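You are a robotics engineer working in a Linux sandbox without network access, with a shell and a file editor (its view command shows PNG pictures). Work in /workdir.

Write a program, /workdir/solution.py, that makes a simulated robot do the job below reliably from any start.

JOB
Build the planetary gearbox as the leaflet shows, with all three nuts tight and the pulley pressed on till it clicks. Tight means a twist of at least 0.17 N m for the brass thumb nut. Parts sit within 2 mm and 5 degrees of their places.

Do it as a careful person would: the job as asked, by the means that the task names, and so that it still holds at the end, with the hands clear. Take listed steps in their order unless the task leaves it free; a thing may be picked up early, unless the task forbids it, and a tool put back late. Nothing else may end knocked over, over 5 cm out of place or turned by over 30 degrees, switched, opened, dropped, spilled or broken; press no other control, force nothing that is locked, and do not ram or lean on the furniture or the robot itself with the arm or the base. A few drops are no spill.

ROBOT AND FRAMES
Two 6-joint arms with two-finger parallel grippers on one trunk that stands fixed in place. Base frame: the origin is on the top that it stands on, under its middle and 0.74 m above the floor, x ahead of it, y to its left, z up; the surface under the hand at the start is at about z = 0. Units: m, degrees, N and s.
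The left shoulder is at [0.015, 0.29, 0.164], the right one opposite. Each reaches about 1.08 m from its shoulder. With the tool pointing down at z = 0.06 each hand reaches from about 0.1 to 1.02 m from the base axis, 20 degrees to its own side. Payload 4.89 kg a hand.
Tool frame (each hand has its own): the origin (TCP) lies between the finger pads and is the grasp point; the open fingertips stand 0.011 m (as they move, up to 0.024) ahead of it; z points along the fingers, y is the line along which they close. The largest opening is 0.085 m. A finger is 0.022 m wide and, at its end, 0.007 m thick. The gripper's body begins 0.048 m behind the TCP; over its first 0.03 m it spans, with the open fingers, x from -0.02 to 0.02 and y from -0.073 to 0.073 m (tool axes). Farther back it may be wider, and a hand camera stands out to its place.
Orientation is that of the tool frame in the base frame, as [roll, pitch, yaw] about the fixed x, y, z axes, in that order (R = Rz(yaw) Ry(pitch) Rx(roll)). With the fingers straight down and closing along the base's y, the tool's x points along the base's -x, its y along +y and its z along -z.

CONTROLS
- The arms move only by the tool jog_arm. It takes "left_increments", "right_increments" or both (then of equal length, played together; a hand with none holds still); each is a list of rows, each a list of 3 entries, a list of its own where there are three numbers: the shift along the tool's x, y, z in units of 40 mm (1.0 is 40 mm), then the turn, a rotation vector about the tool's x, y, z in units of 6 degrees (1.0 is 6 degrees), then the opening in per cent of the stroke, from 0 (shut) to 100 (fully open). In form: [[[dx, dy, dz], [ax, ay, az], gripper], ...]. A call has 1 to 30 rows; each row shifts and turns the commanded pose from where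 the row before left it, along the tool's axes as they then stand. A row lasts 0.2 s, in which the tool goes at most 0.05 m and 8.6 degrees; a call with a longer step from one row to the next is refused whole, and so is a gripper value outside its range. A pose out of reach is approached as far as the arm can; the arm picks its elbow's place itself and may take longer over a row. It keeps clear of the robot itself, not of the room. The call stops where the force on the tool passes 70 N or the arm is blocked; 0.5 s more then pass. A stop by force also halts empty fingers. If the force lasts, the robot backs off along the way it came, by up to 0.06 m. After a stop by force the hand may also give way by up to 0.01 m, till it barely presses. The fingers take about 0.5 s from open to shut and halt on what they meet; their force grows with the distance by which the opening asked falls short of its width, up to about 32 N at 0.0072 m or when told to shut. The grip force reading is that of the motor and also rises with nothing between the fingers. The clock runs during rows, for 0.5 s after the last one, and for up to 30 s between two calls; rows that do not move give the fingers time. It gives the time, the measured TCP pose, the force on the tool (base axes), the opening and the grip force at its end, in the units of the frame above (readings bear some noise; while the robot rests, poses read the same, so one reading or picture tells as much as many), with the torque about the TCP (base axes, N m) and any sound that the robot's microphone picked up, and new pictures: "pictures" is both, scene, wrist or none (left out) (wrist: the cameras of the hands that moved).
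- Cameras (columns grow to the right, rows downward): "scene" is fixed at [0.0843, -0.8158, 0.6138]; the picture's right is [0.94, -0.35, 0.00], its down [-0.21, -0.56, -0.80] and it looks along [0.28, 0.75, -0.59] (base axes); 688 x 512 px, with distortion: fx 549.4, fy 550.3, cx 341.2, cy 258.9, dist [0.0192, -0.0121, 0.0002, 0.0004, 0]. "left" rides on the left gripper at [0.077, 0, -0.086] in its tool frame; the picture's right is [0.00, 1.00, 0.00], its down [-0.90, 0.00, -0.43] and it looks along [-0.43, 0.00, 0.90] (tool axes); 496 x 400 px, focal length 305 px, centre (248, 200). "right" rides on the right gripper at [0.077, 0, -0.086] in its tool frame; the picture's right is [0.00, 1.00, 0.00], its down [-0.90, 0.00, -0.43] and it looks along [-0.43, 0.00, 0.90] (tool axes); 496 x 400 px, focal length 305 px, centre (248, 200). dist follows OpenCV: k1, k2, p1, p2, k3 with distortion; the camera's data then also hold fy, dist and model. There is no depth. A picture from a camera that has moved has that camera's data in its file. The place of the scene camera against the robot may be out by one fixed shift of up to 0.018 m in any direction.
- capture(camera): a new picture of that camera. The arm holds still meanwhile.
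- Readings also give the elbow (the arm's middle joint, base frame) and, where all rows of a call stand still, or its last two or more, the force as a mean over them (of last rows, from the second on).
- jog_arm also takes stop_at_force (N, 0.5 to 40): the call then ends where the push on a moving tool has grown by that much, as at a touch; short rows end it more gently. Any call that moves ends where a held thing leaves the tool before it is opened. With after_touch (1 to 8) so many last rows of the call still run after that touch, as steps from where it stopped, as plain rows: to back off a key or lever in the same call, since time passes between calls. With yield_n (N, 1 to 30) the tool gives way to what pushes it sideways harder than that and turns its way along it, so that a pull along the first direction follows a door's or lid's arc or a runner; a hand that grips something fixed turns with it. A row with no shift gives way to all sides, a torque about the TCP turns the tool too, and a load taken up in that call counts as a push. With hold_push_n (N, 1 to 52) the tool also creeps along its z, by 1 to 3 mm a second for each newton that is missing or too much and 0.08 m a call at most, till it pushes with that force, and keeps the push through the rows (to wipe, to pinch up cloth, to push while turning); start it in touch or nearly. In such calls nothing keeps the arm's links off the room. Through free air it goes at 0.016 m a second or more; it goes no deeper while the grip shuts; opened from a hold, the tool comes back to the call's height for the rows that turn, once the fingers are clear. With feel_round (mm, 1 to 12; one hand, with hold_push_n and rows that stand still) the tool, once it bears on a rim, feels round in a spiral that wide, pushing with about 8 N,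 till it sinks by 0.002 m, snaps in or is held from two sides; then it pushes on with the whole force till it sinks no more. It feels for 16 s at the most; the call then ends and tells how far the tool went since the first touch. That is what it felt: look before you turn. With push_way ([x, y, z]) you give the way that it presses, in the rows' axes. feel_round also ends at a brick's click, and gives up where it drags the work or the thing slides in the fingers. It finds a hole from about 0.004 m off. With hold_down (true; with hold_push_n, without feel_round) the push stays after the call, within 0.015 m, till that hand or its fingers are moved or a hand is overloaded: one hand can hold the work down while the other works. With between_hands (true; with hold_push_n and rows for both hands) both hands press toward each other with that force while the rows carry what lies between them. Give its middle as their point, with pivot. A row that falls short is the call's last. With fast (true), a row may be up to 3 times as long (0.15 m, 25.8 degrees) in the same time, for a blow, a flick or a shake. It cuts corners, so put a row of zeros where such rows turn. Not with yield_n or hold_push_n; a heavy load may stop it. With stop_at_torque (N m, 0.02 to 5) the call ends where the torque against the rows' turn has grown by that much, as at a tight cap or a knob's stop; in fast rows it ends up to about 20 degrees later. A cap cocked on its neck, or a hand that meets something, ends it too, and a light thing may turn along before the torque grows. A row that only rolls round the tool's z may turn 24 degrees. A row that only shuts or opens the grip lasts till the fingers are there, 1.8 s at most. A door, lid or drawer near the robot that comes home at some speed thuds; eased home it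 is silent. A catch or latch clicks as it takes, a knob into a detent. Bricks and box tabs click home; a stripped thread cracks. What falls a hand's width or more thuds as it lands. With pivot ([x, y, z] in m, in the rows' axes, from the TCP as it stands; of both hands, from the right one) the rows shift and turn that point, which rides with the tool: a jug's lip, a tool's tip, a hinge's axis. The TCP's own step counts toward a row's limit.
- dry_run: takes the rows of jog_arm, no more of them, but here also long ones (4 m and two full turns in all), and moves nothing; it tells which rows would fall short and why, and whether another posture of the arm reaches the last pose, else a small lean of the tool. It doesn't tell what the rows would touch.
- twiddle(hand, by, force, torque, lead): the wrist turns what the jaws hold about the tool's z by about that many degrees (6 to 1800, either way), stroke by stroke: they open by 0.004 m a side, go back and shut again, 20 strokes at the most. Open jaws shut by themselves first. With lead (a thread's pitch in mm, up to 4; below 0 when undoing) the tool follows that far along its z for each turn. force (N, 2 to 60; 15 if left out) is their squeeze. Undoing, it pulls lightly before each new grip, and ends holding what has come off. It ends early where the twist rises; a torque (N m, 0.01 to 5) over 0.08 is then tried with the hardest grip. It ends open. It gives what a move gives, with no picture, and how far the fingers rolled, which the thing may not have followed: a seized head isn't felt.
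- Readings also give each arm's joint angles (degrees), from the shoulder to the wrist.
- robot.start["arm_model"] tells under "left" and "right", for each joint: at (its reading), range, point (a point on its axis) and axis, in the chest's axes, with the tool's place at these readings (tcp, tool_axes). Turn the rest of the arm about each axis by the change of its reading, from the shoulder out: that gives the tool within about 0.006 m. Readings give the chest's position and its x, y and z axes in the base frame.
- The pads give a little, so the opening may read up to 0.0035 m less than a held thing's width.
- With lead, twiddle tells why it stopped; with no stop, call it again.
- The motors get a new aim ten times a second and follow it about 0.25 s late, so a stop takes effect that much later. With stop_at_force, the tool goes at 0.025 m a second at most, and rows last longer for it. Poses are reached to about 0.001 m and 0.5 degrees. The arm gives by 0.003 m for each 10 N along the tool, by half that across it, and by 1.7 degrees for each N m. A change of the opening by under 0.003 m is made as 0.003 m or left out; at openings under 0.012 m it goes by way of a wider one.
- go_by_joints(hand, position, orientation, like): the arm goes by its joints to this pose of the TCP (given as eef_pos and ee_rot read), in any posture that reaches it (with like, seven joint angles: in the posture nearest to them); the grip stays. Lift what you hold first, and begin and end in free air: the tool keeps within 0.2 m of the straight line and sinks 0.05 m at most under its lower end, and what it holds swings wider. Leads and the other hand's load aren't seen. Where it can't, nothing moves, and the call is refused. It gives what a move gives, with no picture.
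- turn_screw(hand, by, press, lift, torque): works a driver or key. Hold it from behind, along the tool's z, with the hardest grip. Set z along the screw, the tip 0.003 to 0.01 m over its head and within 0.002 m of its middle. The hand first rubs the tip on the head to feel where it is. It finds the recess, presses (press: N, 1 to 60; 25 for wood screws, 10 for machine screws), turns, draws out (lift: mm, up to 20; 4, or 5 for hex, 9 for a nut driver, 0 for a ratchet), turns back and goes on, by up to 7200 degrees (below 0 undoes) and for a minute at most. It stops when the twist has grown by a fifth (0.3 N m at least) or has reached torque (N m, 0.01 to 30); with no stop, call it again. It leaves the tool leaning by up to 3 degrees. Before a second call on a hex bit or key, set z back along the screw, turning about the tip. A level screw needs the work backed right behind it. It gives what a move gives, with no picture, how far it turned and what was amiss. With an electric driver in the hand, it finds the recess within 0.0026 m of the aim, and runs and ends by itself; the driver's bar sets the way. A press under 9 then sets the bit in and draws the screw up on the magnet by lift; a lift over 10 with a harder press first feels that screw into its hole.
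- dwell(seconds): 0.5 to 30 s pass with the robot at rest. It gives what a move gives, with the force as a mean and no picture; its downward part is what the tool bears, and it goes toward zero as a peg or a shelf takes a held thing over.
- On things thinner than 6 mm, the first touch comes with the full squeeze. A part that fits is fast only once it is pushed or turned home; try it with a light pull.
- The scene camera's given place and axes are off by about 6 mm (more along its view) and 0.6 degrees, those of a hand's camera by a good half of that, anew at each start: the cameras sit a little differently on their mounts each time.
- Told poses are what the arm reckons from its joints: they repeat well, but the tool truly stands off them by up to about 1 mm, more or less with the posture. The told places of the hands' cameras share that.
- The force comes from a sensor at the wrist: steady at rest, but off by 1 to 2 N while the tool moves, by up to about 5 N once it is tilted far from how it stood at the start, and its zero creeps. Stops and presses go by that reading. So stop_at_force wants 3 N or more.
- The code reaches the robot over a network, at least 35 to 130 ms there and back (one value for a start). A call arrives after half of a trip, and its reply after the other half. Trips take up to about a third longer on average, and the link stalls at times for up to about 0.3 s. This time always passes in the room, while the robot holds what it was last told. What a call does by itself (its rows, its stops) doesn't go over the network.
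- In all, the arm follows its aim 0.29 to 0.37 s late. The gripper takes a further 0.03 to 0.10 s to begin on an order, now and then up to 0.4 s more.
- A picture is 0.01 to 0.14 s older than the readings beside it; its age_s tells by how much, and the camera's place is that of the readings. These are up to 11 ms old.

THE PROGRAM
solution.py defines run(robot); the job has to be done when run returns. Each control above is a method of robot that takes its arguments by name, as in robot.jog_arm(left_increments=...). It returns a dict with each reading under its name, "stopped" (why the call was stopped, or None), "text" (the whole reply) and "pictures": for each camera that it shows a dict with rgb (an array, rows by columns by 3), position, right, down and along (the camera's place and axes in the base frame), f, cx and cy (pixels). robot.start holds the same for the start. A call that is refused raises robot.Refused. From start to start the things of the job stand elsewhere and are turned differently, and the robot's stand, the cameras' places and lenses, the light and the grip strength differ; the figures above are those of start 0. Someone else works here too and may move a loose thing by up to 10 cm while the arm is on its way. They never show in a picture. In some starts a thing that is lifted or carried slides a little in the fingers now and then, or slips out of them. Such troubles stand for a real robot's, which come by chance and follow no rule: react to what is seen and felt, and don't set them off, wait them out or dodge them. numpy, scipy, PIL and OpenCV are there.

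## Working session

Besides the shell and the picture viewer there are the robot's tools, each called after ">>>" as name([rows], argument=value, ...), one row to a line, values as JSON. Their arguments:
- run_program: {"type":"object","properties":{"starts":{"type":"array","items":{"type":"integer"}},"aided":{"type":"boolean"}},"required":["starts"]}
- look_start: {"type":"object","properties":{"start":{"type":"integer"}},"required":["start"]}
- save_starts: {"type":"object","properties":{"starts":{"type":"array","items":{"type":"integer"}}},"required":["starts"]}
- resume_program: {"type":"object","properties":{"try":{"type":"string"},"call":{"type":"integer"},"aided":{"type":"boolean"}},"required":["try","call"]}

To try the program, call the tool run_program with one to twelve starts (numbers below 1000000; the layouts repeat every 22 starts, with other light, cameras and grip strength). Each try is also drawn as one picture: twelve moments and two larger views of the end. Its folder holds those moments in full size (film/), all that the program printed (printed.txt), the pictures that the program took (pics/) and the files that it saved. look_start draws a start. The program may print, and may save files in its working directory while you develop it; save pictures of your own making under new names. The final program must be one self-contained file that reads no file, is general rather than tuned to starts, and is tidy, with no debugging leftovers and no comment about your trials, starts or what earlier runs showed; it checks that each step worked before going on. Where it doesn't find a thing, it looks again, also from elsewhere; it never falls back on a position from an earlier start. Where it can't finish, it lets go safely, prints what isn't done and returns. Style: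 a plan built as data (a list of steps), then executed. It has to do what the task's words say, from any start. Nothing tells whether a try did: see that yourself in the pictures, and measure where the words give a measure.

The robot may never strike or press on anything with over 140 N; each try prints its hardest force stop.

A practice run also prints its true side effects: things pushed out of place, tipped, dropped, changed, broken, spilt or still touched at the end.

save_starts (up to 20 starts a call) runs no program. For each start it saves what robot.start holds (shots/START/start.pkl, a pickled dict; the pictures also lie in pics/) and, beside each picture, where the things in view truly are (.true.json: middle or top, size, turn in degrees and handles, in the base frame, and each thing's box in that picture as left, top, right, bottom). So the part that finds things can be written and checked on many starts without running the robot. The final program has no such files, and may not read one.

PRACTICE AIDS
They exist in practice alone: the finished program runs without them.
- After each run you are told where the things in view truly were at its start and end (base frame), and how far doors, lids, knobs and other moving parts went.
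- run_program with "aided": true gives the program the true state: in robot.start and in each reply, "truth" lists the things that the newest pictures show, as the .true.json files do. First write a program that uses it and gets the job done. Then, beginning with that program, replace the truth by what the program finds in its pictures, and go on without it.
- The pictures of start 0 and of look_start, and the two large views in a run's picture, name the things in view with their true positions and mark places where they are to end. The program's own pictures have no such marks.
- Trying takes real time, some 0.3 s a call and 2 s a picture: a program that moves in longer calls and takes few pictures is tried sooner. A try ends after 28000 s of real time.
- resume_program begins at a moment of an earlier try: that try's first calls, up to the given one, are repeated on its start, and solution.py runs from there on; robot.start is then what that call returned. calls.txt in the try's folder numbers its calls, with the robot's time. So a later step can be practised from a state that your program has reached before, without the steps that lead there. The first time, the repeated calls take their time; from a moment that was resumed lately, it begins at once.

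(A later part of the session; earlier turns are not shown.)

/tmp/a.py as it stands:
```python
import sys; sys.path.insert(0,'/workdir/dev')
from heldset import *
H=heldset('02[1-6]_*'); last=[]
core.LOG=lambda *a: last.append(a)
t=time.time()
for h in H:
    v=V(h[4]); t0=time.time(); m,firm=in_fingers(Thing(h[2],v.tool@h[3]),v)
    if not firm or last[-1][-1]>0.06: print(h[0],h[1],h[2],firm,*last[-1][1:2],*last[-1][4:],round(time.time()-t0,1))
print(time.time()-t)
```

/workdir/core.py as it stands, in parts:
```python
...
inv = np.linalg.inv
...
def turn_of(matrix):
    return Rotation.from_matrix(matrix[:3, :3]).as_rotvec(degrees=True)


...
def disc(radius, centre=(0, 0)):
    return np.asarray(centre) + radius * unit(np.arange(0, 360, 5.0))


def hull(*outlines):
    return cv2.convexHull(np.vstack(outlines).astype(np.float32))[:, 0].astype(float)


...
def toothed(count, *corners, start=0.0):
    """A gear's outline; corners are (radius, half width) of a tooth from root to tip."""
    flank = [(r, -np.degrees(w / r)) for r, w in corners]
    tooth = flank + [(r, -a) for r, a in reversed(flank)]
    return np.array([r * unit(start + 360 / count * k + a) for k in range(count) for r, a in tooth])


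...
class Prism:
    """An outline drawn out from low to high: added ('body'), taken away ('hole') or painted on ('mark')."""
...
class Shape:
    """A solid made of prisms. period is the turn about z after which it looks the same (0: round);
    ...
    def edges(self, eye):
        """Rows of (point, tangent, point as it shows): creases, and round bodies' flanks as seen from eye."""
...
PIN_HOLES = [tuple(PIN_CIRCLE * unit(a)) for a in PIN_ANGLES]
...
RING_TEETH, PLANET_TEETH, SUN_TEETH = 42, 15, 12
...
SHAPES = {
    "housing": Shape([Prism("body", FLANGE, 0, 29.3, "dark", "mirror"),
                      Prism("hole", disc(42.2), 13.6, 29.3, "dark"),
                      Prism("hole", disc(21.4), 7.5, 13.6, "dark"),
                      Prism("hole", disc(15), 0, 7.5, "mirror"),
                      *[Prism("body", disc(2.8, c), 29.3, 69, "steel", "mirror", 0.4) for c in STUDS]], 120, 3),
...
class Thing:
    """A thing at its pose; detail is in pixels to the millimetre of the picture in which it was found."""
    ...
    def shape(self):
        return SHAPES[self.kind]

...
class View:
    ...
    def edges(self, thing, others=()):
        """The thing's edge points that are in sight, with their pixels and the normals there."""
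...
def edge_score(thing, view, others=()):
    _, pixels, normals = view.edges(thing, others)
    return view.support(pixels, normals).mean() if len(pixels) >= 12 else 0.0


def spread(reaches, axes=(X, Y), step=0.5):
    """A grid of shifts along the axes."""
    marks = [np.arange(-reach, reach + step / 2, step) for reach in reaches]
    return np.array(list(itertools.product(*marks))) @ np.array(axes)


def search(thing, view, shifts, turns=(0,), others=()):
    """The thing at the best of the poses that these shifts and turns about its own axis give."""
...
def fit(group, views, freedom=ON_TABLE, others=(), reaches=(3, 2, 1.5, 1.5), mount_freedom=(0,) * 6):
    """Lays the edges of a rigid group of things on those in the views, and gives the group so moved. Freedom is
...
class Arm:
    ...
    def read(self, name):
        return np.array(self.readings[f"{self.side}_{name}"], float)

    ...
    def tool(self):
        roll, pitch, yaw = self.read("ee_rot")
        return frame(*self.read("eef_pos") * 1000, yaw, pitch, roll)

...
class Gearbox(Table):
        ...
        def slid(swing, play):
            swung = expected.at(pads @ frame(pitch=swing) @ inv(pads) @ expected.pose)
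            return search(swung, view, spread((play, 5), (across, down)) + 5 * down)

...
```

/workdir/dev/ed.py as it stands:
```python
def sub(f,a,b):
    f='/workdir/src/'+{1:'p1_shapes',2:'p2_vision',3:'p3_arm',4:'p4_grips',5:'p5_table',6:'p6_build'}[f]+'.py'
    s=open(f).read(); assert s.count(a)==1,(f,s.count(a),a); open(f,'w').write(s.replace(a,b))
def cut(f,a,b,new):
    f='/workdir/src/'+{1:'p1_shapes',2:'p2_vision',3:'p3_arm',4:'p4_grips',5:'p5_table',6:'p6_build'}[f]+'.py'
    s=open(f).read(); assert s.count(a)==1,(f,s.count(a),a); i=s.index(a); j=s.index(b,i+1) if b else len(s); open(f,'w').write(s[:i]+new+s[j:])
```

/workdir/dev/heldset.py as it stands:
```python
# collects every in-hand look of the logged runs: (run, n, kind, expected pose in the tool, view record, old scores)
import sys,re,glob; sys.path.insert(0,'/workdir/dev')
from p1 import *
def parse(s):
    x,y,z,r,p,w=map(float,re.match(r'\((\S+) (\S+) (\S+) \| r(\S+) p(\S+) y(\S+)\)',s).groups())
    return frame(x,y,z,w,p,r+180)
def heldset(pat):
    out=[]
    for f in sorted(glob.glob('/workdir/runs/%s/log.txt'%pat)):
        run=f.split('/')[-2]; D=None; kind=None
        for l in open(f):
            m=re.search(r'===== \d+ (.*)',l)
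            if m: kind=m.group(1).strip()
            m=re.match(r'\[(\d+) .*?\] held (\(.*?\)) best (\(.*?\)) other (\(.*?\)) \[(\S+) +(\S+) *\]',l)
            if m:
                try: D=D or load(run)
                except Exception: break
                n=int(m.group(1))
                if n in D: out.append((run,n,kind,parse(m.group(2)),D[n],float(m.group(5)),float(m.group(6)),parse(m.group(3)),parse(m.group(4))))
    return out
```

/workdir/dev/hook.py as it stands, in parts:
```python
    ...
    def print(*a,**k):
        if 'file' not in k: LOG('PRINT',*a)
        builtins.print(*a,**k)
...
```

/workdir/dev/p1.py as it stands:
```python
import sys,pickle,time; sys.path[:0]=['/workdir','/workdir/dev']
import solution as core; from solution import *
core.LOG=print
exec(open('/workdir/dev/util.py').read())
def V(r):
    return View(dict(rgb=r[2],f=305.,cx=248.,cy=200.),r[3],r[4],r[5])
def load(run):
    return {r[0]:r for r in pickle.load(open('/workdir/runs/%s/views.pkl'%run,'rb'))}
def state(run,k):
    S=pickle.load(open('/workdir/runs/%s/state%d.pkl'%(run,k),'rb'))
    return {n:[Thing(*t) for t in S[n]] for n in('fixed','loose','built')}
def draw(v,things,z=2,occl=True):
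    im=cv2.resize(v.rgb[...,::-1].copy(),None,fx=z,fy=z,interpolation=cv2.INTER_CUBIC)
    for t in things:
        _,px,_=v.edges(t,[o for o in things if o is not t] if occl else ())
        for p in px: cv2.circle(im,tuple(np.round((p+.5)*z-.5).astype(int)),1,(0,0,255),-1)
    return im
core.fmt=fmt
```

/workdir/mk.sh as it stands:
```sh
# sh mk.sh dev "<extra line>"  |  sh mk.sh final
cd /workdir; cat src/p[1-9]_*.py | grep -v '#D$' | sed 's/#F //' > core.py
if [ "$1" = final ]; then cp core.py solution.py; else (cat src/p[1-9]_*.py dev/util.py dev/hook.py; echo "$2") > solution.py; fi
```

```bash
cd /workdir && PYTHONPATH=dev python3 /tmp/e.py; sh mk.sh dev ""; python3 /tmp/a.py
```

```text
021_start200 75 pin True (0.01 0.00 38.70 | r-0.2 p0.1 y135.2) other (-0.62 0.27 38.61 | r-1.9 p2.3 y135.2) [0.41 0.49] 0.08 0.1
021_start201 48 carrier True (1.30 0.00 54.44 | r-0.1 p0.0 y0.0) other (-1.36 0.64 57.88 | r-0.3 p-2.9 y-1.3) [0.51 0.58] 0.07 0.0
021_start201 64 pin True (-0.06 0.00 38.90 | r-0.2 p-0.2 y-179.9) other (-1.90 0.17 40.28 | r0.2 p1.9 y-179.9) [0.43 0.58] 0.16 0.1
021_start201 92 pin True (0.29 -0.00 39.10 | r-0.1 p-0.2 y150.0) other (-0.93 0.12 40.17 | r-1.7 p1.9 y150.0) [0.47 0.64] 0.18 0.1
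021_start204 80 pin True (0.23 0.00 39.20 | r0.3 p-0.1 y119.9) other (-1.40 0.14 40.94 | r-0.9 p0.8 y119.9) [0.59 0.66] 0.08 0.0
021_start209 77 pin True (-0.13 0.00 38.50 | r0.0 p-0.1 y119.8) other (-0.87 -0.03 38.40 | r-2.3 p1.2 y119.8) [0.41 0.5 ] 0.1 0.1
021_start209 128 pin True (0.64 0.00 38.80 | r0.1 p0.2 y135.2) other (-0.85 0.10 40.79 | r-0.8 p1.3 y135.2) [0.52 0.62] 0.1 0.0
021_start213 56 pin True (0.40 -0.00 39.20 | r-0.1 p0.1 y135.3) other (-3.78 0.25 45.17 | r-0.1 p0.4 y135.3) [0.44 0.53] 0.09 0.1
021_start213 69 pin True (0.57 0.00 39.00 | r0.0 p-0.1 y164.7) other (0.70 0.09 38.83 | r0.1 p2.2 y164.7) [0.47 0.58] 0.1 0.1
021_start213 92 pin True (-0.27 -0.00 38.70 | r-0.4 p0.1 y135.3) other (-1.05 0.02 38.57 | r-1.5 p2.2 y135.3) [0.49 0.62] 0.12 0.1
021_start216 85 pin True (0.16 0.00 39.00 | r0.0 p-0.1 y119.7) other (-1.31 0.15 40.80 | r-0.9 p0.4 y119.7) [0.5  0.58] 0.08 0.0
021_start216 99 pin True (0.55 0.00 38.20 | r0.4 p0.0 y165.0) other (-0.19 0.05 38.43 | r-0.4 p-1.0 y165.0) [0.56 0.63] 0.07 0.0
026_start330 81 pin True (-0.01 0.00 38.80 | r0.1 p0.1 y-179.8) other (-1.49 0.25 39.14 | r0.1 p2.8 y-179.8) [0.41 0.51] 0.1 0.1
026_start330 93 pin True (-0.02 -0.00 39.00 | r-0.4 p0.0 y150.0) other (-0.21 0.14 38.92 | r-1.6 p2.2 y150.0) [0.41 0.55] 0.14 0.1
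026_start330 105 pin True (0.89 0.00 39.10 | r0.2 p-0.2 y150.0) other (-0.31 -0.01 39.14 | r-1.6 p1.8 y150.0) [0.41 0.55] 0.14 0.1
026_start330 117 pin True (0.24 0.00 39.50 | r-0.2 p-0.1 y150.0) other (-0.55 0.02 39.51 | r-1.7 p2.2 y150.0) [0.44 0.54] 0.09 0.1
026_start330 129 pin True (-0.04 0.00 38.30 | r-0.2 p0.0 y149.9) other (-0.86 0.00 38.75 | r-1.8 p2.2 y149.9) [0.4  0.52] 0.12 0.1
026_start330 141 pin True (-0.16 0.00 38.30 | r0.2 p0.2 y150.2) other (-1.48 0.13 38.29 | r-1.5 p2.5 y150.1) [0.45 0.53] 0.08 0.1
026_start330 153 pin True (0.04 0.00 38.30 | r0.1 p-0.2 y149.8) other (-0.56 0.08 38.40 | r-1.5 p2.0 y149.8) [0.42 0.55] 0.13 0.1
026_start330 165 pin True (0.09 0.00 38.50 | r-0.3 p-0.3 y150.1) other (-0.81 -0.04 38.88 | r-1.8 p1.9 y150.1) [0.39 0.53] 0.14 0.1
026_start330 177 pin True (0.29 0.00 38.50 | r-0.1 p0.2 y150.0) other (-0.21 0.17 38.63 | r-1.5 p2.2 y150.0) [0.41 0.52] 0.12 0.1
026_start330 189 pin True (0.21 0.00 38.90 | r-0.5 p0.2 y150.2) other (-0.55 0.18 39.34 | r-1.4 p2.5 y150.2) [0.38 0.51] 0.14 0.1
026_start330 201 pin True (-0.02 0.00 38.70 | r-0.1 p0.4 y150.1) other (-1.26 0.18 38.81 | r-1.7 p2.9 y150.0) [0.37 0.47] 0.11 0.1
026_start330 213 pin True (0.29 -0.00 38.20 | r0.4 p0.0 y150.0) other (-0.95 0.22 39.21 | r-1.1 p2.0 y150.0) [0.45 0.55] 0.11 0.1
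026_start333 67 pin True (0.64 0.00 38.50 | r-0.3 p0.0 y179.9) other (-1.21 -0.04 38.99 | r0.3 p2.2 y179.9) [0.5 0.6] 0.09 0.0
026_start333 95 pin True (-0.95 -0.00 38.90 | r0.1 p-0.2 y149.7) other (-2.74 0.07 41.32 | r-1.0 p1.4 y149.7) [0.57 0.67] 0.1 0.0
026_start334 94 pin True (-0.33 0.00 38.90 | r0.1 p0.1 y134.9) other (-1.00 -0.35 38.82 | r-1.6 p2.0 y134.9) [0.36 0.53] 0.18 0.1
026_start334 139 ring gear False (0.09 -50.90 28.19 | r0.1 p-0.3 y179.8) other (2.22 -50.55 32.29 | r2.3 p0.0 y179.6) [0.15 0.61] 0.46 5.3
026_start335 79 pin True (0.31 0.00 38.90 | r0.3 p-0.1 y-179.5) other (-0.88 -0.05 38.92 | r0.3 p2.5 y-179.5) [0.49 0.65] 0.16 0.1
026_start337 109 pin True (0.33 -0.00 39.40 | r0.3 p-0.1 y134.9) other (-1.24 -0.34 40.80 | r-1.3 p0.8 y134.9) [0.58 0.67] 0.09 0.0
026_start338 148 ring gear False (-0.27 -50.90 28.48 | r-0.1 p0.2 y59.9) other (0.06 -50.47 32.24 | r-1.8 p1.9 y60.0) [0.34 0.66] 0.32 5.2
026_start338 222 sun gear False (0.33 0.00 51.60 | r-0.2 p-0.1 y135.1) other (-17.92 -0.26 49.67 | r-20.0 p18.5 y131.6) [0.14 0.36] 0.17 0.2
026_start340 57 carrier False (0.38 0.00 55.90 | r0.0 p-0.1 y165.2) other (-14.85 1.21 59.71 | r-5.3 p26.0 y162.5) [0.3  0.53] 0.22 0.3
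026_start340 81 pin True (-0.19 0.00 38.80 | r-0.1 p0.3 y-179.6) other (-0.97 0.04 39.53 | r0.3 p-0.4 y-179.6) [0.58 0.66] 0.07 0.0
026_start340 142 planet gear True (-1.18 0.00 39.69 | r0.2 p0.1 y-164.7) other (-2.27 0.21 44.80 | r1.4 p0.3 y-165.6) [0.57 0.63] 0.07 0.0
026_start351 113 ring gear False (-0.33 -50.90 27.60 | r-0.3 p-0.2 y60.1) other (-0.78 -49.73 36.11 | r-4.0 p5.2 y59.8) [0.3  0.69] 0.39 4.8
36.122334718704224
```

```bash
cd /workdir && cat > /tmp/a2.py <<'E'
import sys; sys.path.insert(0,'/workdir/dev')
from heldset import *
H=heldset('02[1-6]_*')
P=[(V(h[4]),h[3]) for h in H if h[2]=='pin' and not(h[0]=='026_start330' and h[1]>130)]
def test(kind,data):
    R=[]
    for v,p in data:
        e=Thing(kind,v.tool@p); ac,_,dn=v.tool[:3,:3].T
        b,=fit([search(e,v,spread((1.5,),[ac],0.25))],[v],(1,1,0,0,0,3*bool(e.shape.period)))
        o,=fit([search(e,v,spread((1.5,2),[ac,dn],0.25))],[v],(1,1,1,2,2,3*bool(e.shape.period)))
        R.append([edge_score(b,v),edge_score(o,v),(inv(v.tool)@b.pose-p)[0,3],(inv(v.tool)@b.pose-p)[1,3],(inv(v.tool)@o.pose-p)[2,3],len(v.edges(b)[1]),turn_of(inv(v.tool)@o.pose@inv(p))[1]])
    R=np.array(R); return 'best %.2f min %.2f other %.2f maxdiff %.2f dx %.2f+-%.2f dy %.2f+-%.2f dz %.2f n %d swing %.1f+-%.1f'%(R[:,0].mean(),R[:,0].min(),R[:,1].mean(),(R[:,1]-R[:,0]).max(),R[:,2].mean(),R[:,2].std(),R[:,3].mean(),R[:,3].std(),R[:,4].mean(),R[:,5].min(),R[:,6].mean(),R[:,6].std())
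for a,c,d in((.6,.6,.6),(.8,.8,.8),(1,1,1),(.6,1,1),(.7,1.2,1.2),(.7,1.5,1.5),(.7,2,2),(.5,1.5,1.5),(.8,1.5,1.5)):
    SHAPES['pin']=Shape([Prism("body", disc(4-a), 0, 30, "steel", "mirror"),Prism("body", disc(4), d, 30-c, "steel", "mirror")],spacing=0.8)
    print('pin',a,c,d,test('pin',P))
E
python3 /tmp/a2.py
```

```text
pin 0.6 0.6 0.6 best 0.58 min 0.33 other 0.58 maxdiff 0.09 dx -0.55+-0.37 dy 0.05+-0.28 dz 0.90 n 26 swing -0.4+-0.3
pin 0.8 0.8 0.8 best 0.61 min 0.41 other 0.61 maxdiff 0.06 dx -0.63+-0.35 dy -0.01+-0.23 dz 0.27 n 25 swing -0.1+-0.3
pin 1 1 1 best 0.63 min 0.45 other 0.64 maxdiff 0.04 dx -0.65+-0.34 dy -0.02+-0.18 dz -0.51 n 26 swing -0.1+-0.3
pin 0.6 1 1 best 0.61 min 0.43 other 0.62 maxdiff 0.05 dx -0.61+-0.34 dy 0.02+-0.22 dz -0.14 n 25 swing 0.1+-0.3
pin 0.7 1.2 1.2 best 0.61 min 0.46 other 0.63 maxdiff 0.09 dx -0.63+-0.34 dy 0.00+-0.21 dz -0.72 n 22 swing 0.3+-0.3
pin 0.7 1.5 1.5 best 0.61 min 0.42 other 0.64 maxdiff 0.10 dx -0.54+-0.35 dy -0.01+-0.19 dz -1.42 n 28 swing 0.4+-0.3
pin 0.7 2 2 best 0.54 min 0.37 other 0.61 maxdiff 0.24 dx -0.47+-0.37 dy -0.06+-0.19 dz -1.71 n 28 swing 0.6+-0.3
pin 0.5 1.5 1.5 best 0.60 min 0.38 other 0.62 maxdiff 0.09 dx -0.62+-0.35 dy 0.00+-0.20 dz -0.76 n 23 swing 0.6+-0.3
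pin 0.8 1.5 1.5 best 0.61 min 0.47 other 0.64 maxdiff 0.09 dx -0.55+-0.35 dy -0.02+-0.18 dz -1.49 n 27 swing 0.4+-0.3
```

```bash
cd /workdir && python3 - <<'E'
s=open('/tmp/a2.py').read()
s=s[:s.index('for a,c,d in')]+'''
S=[(V(h[4]),h[3]) for h in H if h[2]=='sun gear' and h[0]!='026_start338']
G=Prism("body", toothed(SUN_TEETH, (10, 1.6), (13.4, 0.5)), 0, 12, "dark", "mirror")
print('now',test('sun gear',S))
for sh,top in((45,59),(45.5,59),(46,59),(45,60),(46,60),(44.5,59)):
    SHAPES['sun gear']=Shape([G,Prism("body", disc(6), 12, sh, "steel", "mirror"),Prism("body", disc(4), sh, top, "steel", "mirror"),Prism("body", disc(5), sh, top-1, "steel", "mirror")], 30, 1.2, (100,))
    print('sun',sh,top,test('sun gear',S))
S=[(V(h[4]),h[3]) for h in H if h[2]=='carrier' and h[0]!='026_start340']
print('now',test('carrier',S))
'''
open('/tmp/a3.py','w').write(s)
E
python3 /tmp/a3.py
```

```text
now best 0.47 min 0.31 other 0.47 maxdiff 0.05 dx -0.36+-0.39 dy -0.05+-0.24 dz 0.22 n 94 swing -0.1+-0.2
sun 45 59 best 0.48 min 0.30 other 0.49 maxdiff 0.04 dx -0.32+-0.41 dy -0.05+-0.26 dz 0.28 n 106 swing -0.2+-0.3
sun 45.5 59 best 0.48 min 0.31 other 0.49 maxdiff 0.03 dx -0.29+-0.41 dy -0.03+-0.26 dz 0.06 n 107 swing -0.3+-0.3
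sun 46 59 best 0.48 min 0.29 other 0.49 maxdiff 0.04 dx -0.31+-0.40 dy -0.05+-0.26 dz 0.06 n 106 swing -0.3+-0.2
sun 45 60 best 0.41 min 0.28 other 0.49 maxdiff 0.13 dx 0.22+-0.57 dy 0.05+-0.20 dz 1.51 n 110 swing -0.6+-0.2
sun 46 60 best 0.41 min 0.29 other 0.48 maxdiff 0.15 dx 0.27+-0.52 dy -0.04+-0.24 dz 1.58 n 106 swing -0.5+-0.2
sun 44.5 59 best 0.49 min 0.30 other 0.50 maxdiff 0.05 dx -0.30+-0.41 dy -0.05+-0.25 dz 0.18 n 106 swing -0.3+-0.3
now best 0.54 min 0.42 other 0.61 maxdiff 0.15 dx -0.54+-0.53 dy 0.12+-0.37 dz 2.11 n 161 swing -0.4+-0.8
```

```bash
cd /workdir && cat > /tmp/e.py <<'E'
from ed import *
sub(1,'''"pin": Shape([Prism("body", disc(4), 0, 30, "steel", "mirror", 0.55)], 0, 0.8, (90,)),''','''"pin": Shape([Prism("body", disc(3.05), 0, 30, "steel", "mirror"),
                  Prism("body", disc(4), 0.95, 29.05, "steel", "mirror")], 0, 0.8, (90,)),''')
sub(2,'''    guesses = [slid(0, 0, 1, 10)]
    if edge_score(kept, view) < 0.5:
        sags = range(0, 19, 2) if abs(aside) > 20 else [0]
        guesses += [slid(swing, sag, 4, 10) for swing in range(-45, 46, 3) for sag in sags]
    moved = max((fit([guess], [view], (1, 1, 1, 2, 2, spin))[0] for guess in sorted(guesses, key=likeness)[-4:]),
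                key=likeness)
''','''    guesses = [slid(0, 0, 1, 10)]
    if edge_score(kept, view) < 0.5:
        turns = itertools.product(range(-45, 46, 3), range(0, 19, 2) if abs(aside) > 20 else [0])
        guesses += sorted((slid(swing, sag, 2, 10) for swing, sag in turns), key=likeness)[-4:]
    moved = max((fit([guess], [view], (1, 1, 1, 2, 2, spin))[0] for guess in guesses), key=likeness)
''')
E
PYTHONPATH=dev python3 /tmp/e.py; sh mk.sh dev ""; python3 /tmp/a.py; cat > /tmp/a4.py <<'E'
import sys; sys.path.insert(0,'/workdir/dev')
from heldset import *
H=[h for h in heldset('02[1-6]_*') if h[2]=='carrier']
ims=[]
for h in H[1::6]:
    v=V(h[4]); z=3; e=Thing(h[2],v.tool@h[3]); e,=fit([search(e,v,spread((1.5,),[v.tool[:3,0]],0.25))],[v],(1,1,0,0,0,3))
    im=draw(v,[e],z); c=np.array([248,215])*z
    ims.append(im[c[1]-270:c[1]+270,c[0]-330:c[0]+330])
cv2.imwrite('v/sv.png',np.vstack([np.hstack(ims[:2]),np.hstack(ims[2:4])]))
E
python3 /tmp/a4.py
```

```text
021_start201 48 carrier True (1.30 0.00 54.44 | r-0.1 p0.0 y0.0) other (-1.36 0.64 57.88 | r-0.3 p-2.9 y-1.3) [0.51 0.58] 0.07 0.0
026_start334 139 ring gear False (0.09 -50.90 28.19 | r0.1 p-0.3 y179.8) other (2.20 -50.57 32.32 | r2.2 p-0.0 y179.6) [0.15 0.61] 0.46 3.2
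026_start338 148 ring gear False (-0.27 -50.90 28.48 | r-0.1 p0.2 y59.9) other (0.06 -50.47 32.24 | r-1.8 p1.9 y60.0) [0.34 0.66] 0.32 3.6
026_start338 222 sun gear False (0.33 0.00 51.60 | r-0.2 p-0.1 y135.1) other (-14.69 -0.74 50.54 | r-17.9 p16.2 y132.3) [0.14 0.36] 0.17 0.2
026_start340 57 carrier False (0.38 0.00 55.90 | r0.0 p-0.1 y165.2) other (-0.83 -0.11 62.46 | r-0.3 p0.2 y162.0) [0.3  0.62] 0.32 0.3
026_start340 142 planet gear True (-1.18 0.00 39.69 | r0.2 p0.1 y-164.7) other (-2.27 0.21 44.80 | r1.4 p0.3 y-165.6) [0.57 0.63] 0.07 0.0
026_start351 113 ring gear False (-0.33 -50.90 27.60 | r-0.3 p-0.2 y60.1) other (-0.78 -49.73 36.11 | r-4.0 p5.2 y59.8) [0.3  0.69] 0.39 3.6
30.259751558303833
```

View /workdir/v/sv.png

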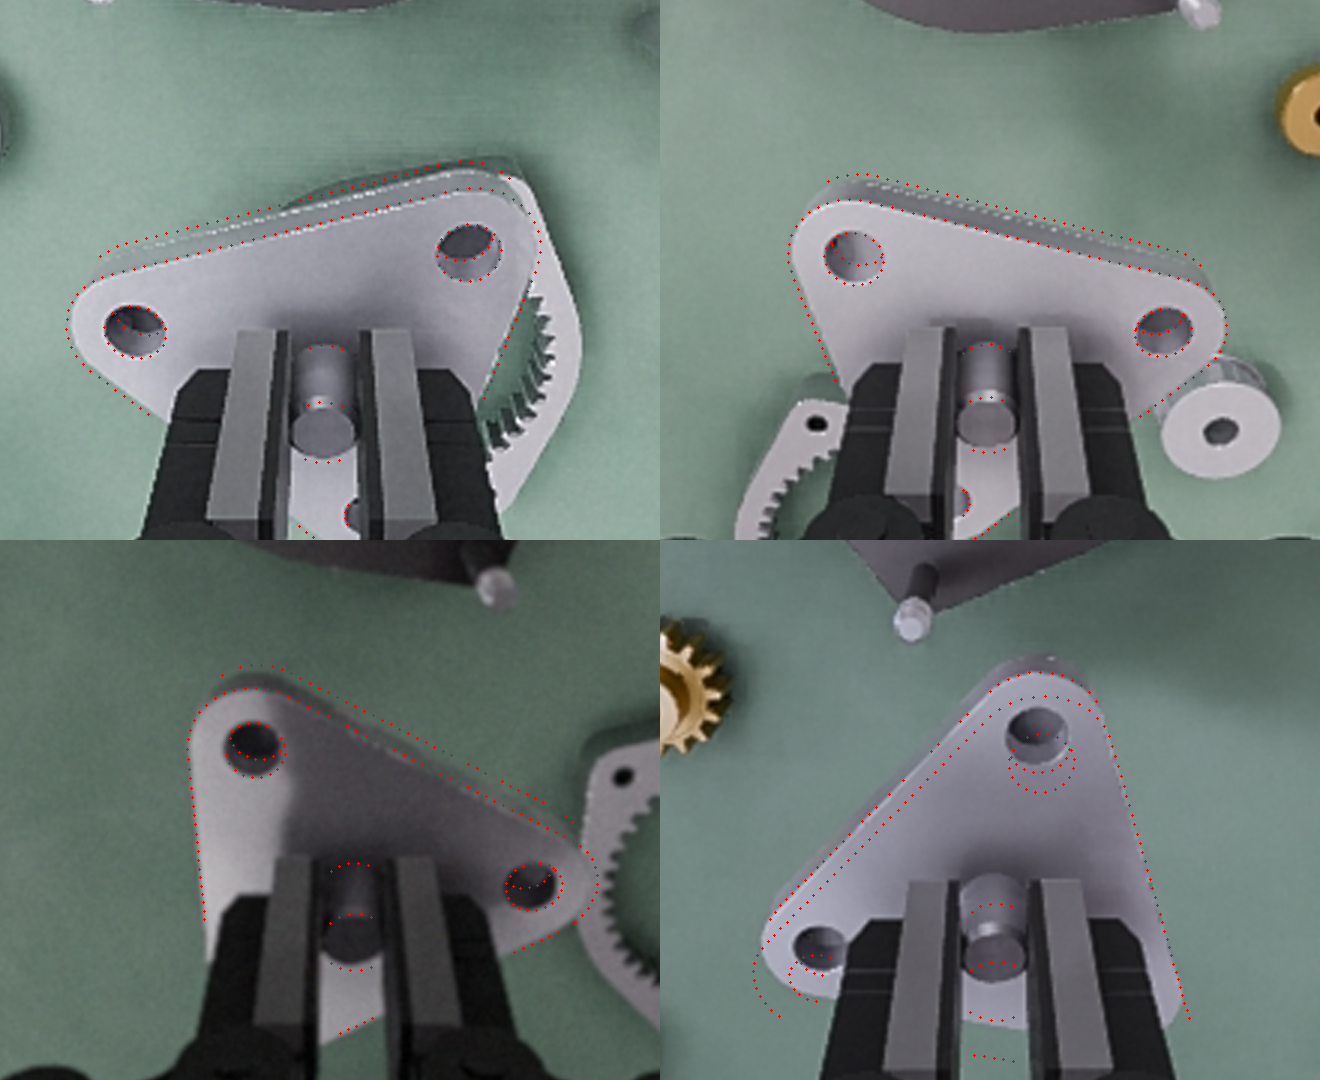

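```bash
cd /workdir && python3 - <<'E'
s=open('/tmp/a2.py').read()
s=s[:s.index('for a,c,d in')]+'''
S=[(V(h[4]),h[3]) for h in H if h[2]=='carrier' and h[0]!='026_start340']
for r,lo,hr,hl,st in((9,20,4.2,23,42),(9,21,4.2,23,42),(9,21,4.1,23,42),(9,21,4.3,23,42),(9,22,4.2,23,42),(8.8,21,4.2,23,42),(9,21,4.2,24,42),(9,21,4.2,22,42),(9,21,4.2,23,41)):
    SHAPES['carrier']=Shape([Prism("body", disc(10), 0, lo, "steel", "mirror"),
                      Prism("body", hull(*[disc(r, c) for c in PIN_HOLES]), lo, 29, "steel", "mirror"),
                      *[Prism("hole", disc(hr, c), hl, 29, "mirror") for c in PIN_HOLES],
                      Prism("body", disc(4.05), 29, st, "steel"),Prism("body", disc(5), 29, st-.95, "steel")], 120, falls=(-57, -143))
    print(r,lo,hr,hl,st,test('carrier',S))
'''
open('/tmp/a3.py','w').write(s)
E
python3 /tmp/a3.py
```

```text
9 20 4.2 23 42 best 0.61 min 0.48 other 0.62 maxdiff 0.11 dx -0.15+-0.47 dy 0.06+-0.33 dz 0.36 n 171 swing -0.2+-0.9
9 21 4.2 23 42 best 0.63 min 0.48 other 0.63 maxdiff 0.07 dx -0.17+-0.43 dy 0.06+-0.31 dz 0.29 n 171 swing -0.1+-0.8
9 21 4.1 23 42 best 0.63 min 0.48 other 0.64 maxdiff 0.07 dx -0.17+-0.44 dy 0.05+-0.31 dz 0.24 n 169 swing -0.1+-0.8
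9 21 4.3 23 42 best 0.62 min 0.48 other 0.63 maxdiff 0.08 dx -0.19+-0.41 dy 0.06+-0.32 dz 0.31 n 169 swing -0.0+-0.7
9 22 4.2 23 42 best 0.63 min 0.48 other 0.63 maxdiff 0.05 dx -0.10+-0.41 dy 0.06+-0.31 dz 0.09 n 171 swing 0.3+-0.7
8.8 21 4.2 23 42 best 0.63 min 0.48 other 0.63 maxdiff 0.04 dx -0.05+-0.42 dy 0.03+-0.30 dz -0.46 n 171 swing -0.1+-0.7
9 21 4.2 24 42 best 0.62 min 0.48 other 0.62 maxdiff 0.09 dx -0.16+-0.49 dy 0.07+-0.32 dz 0.29 n 171 swing -0.1+-0.8
9 21 4.2 22 42 best 0.63 min 0.47 other 0.63 maxdiff 0.09 dx -0.23+-0.39 dy 0.05+-0.30 dz 0.24 n 169 swing -0.2+-0.8
9 21 4.2 23 41 best 0.61 min 0.48 other 0.61 maxdiff 0.06 dx -0.17+-0.42 dy 0.06+-0.32 dz 0.14 n 171 swing 0.0+-0.6
```

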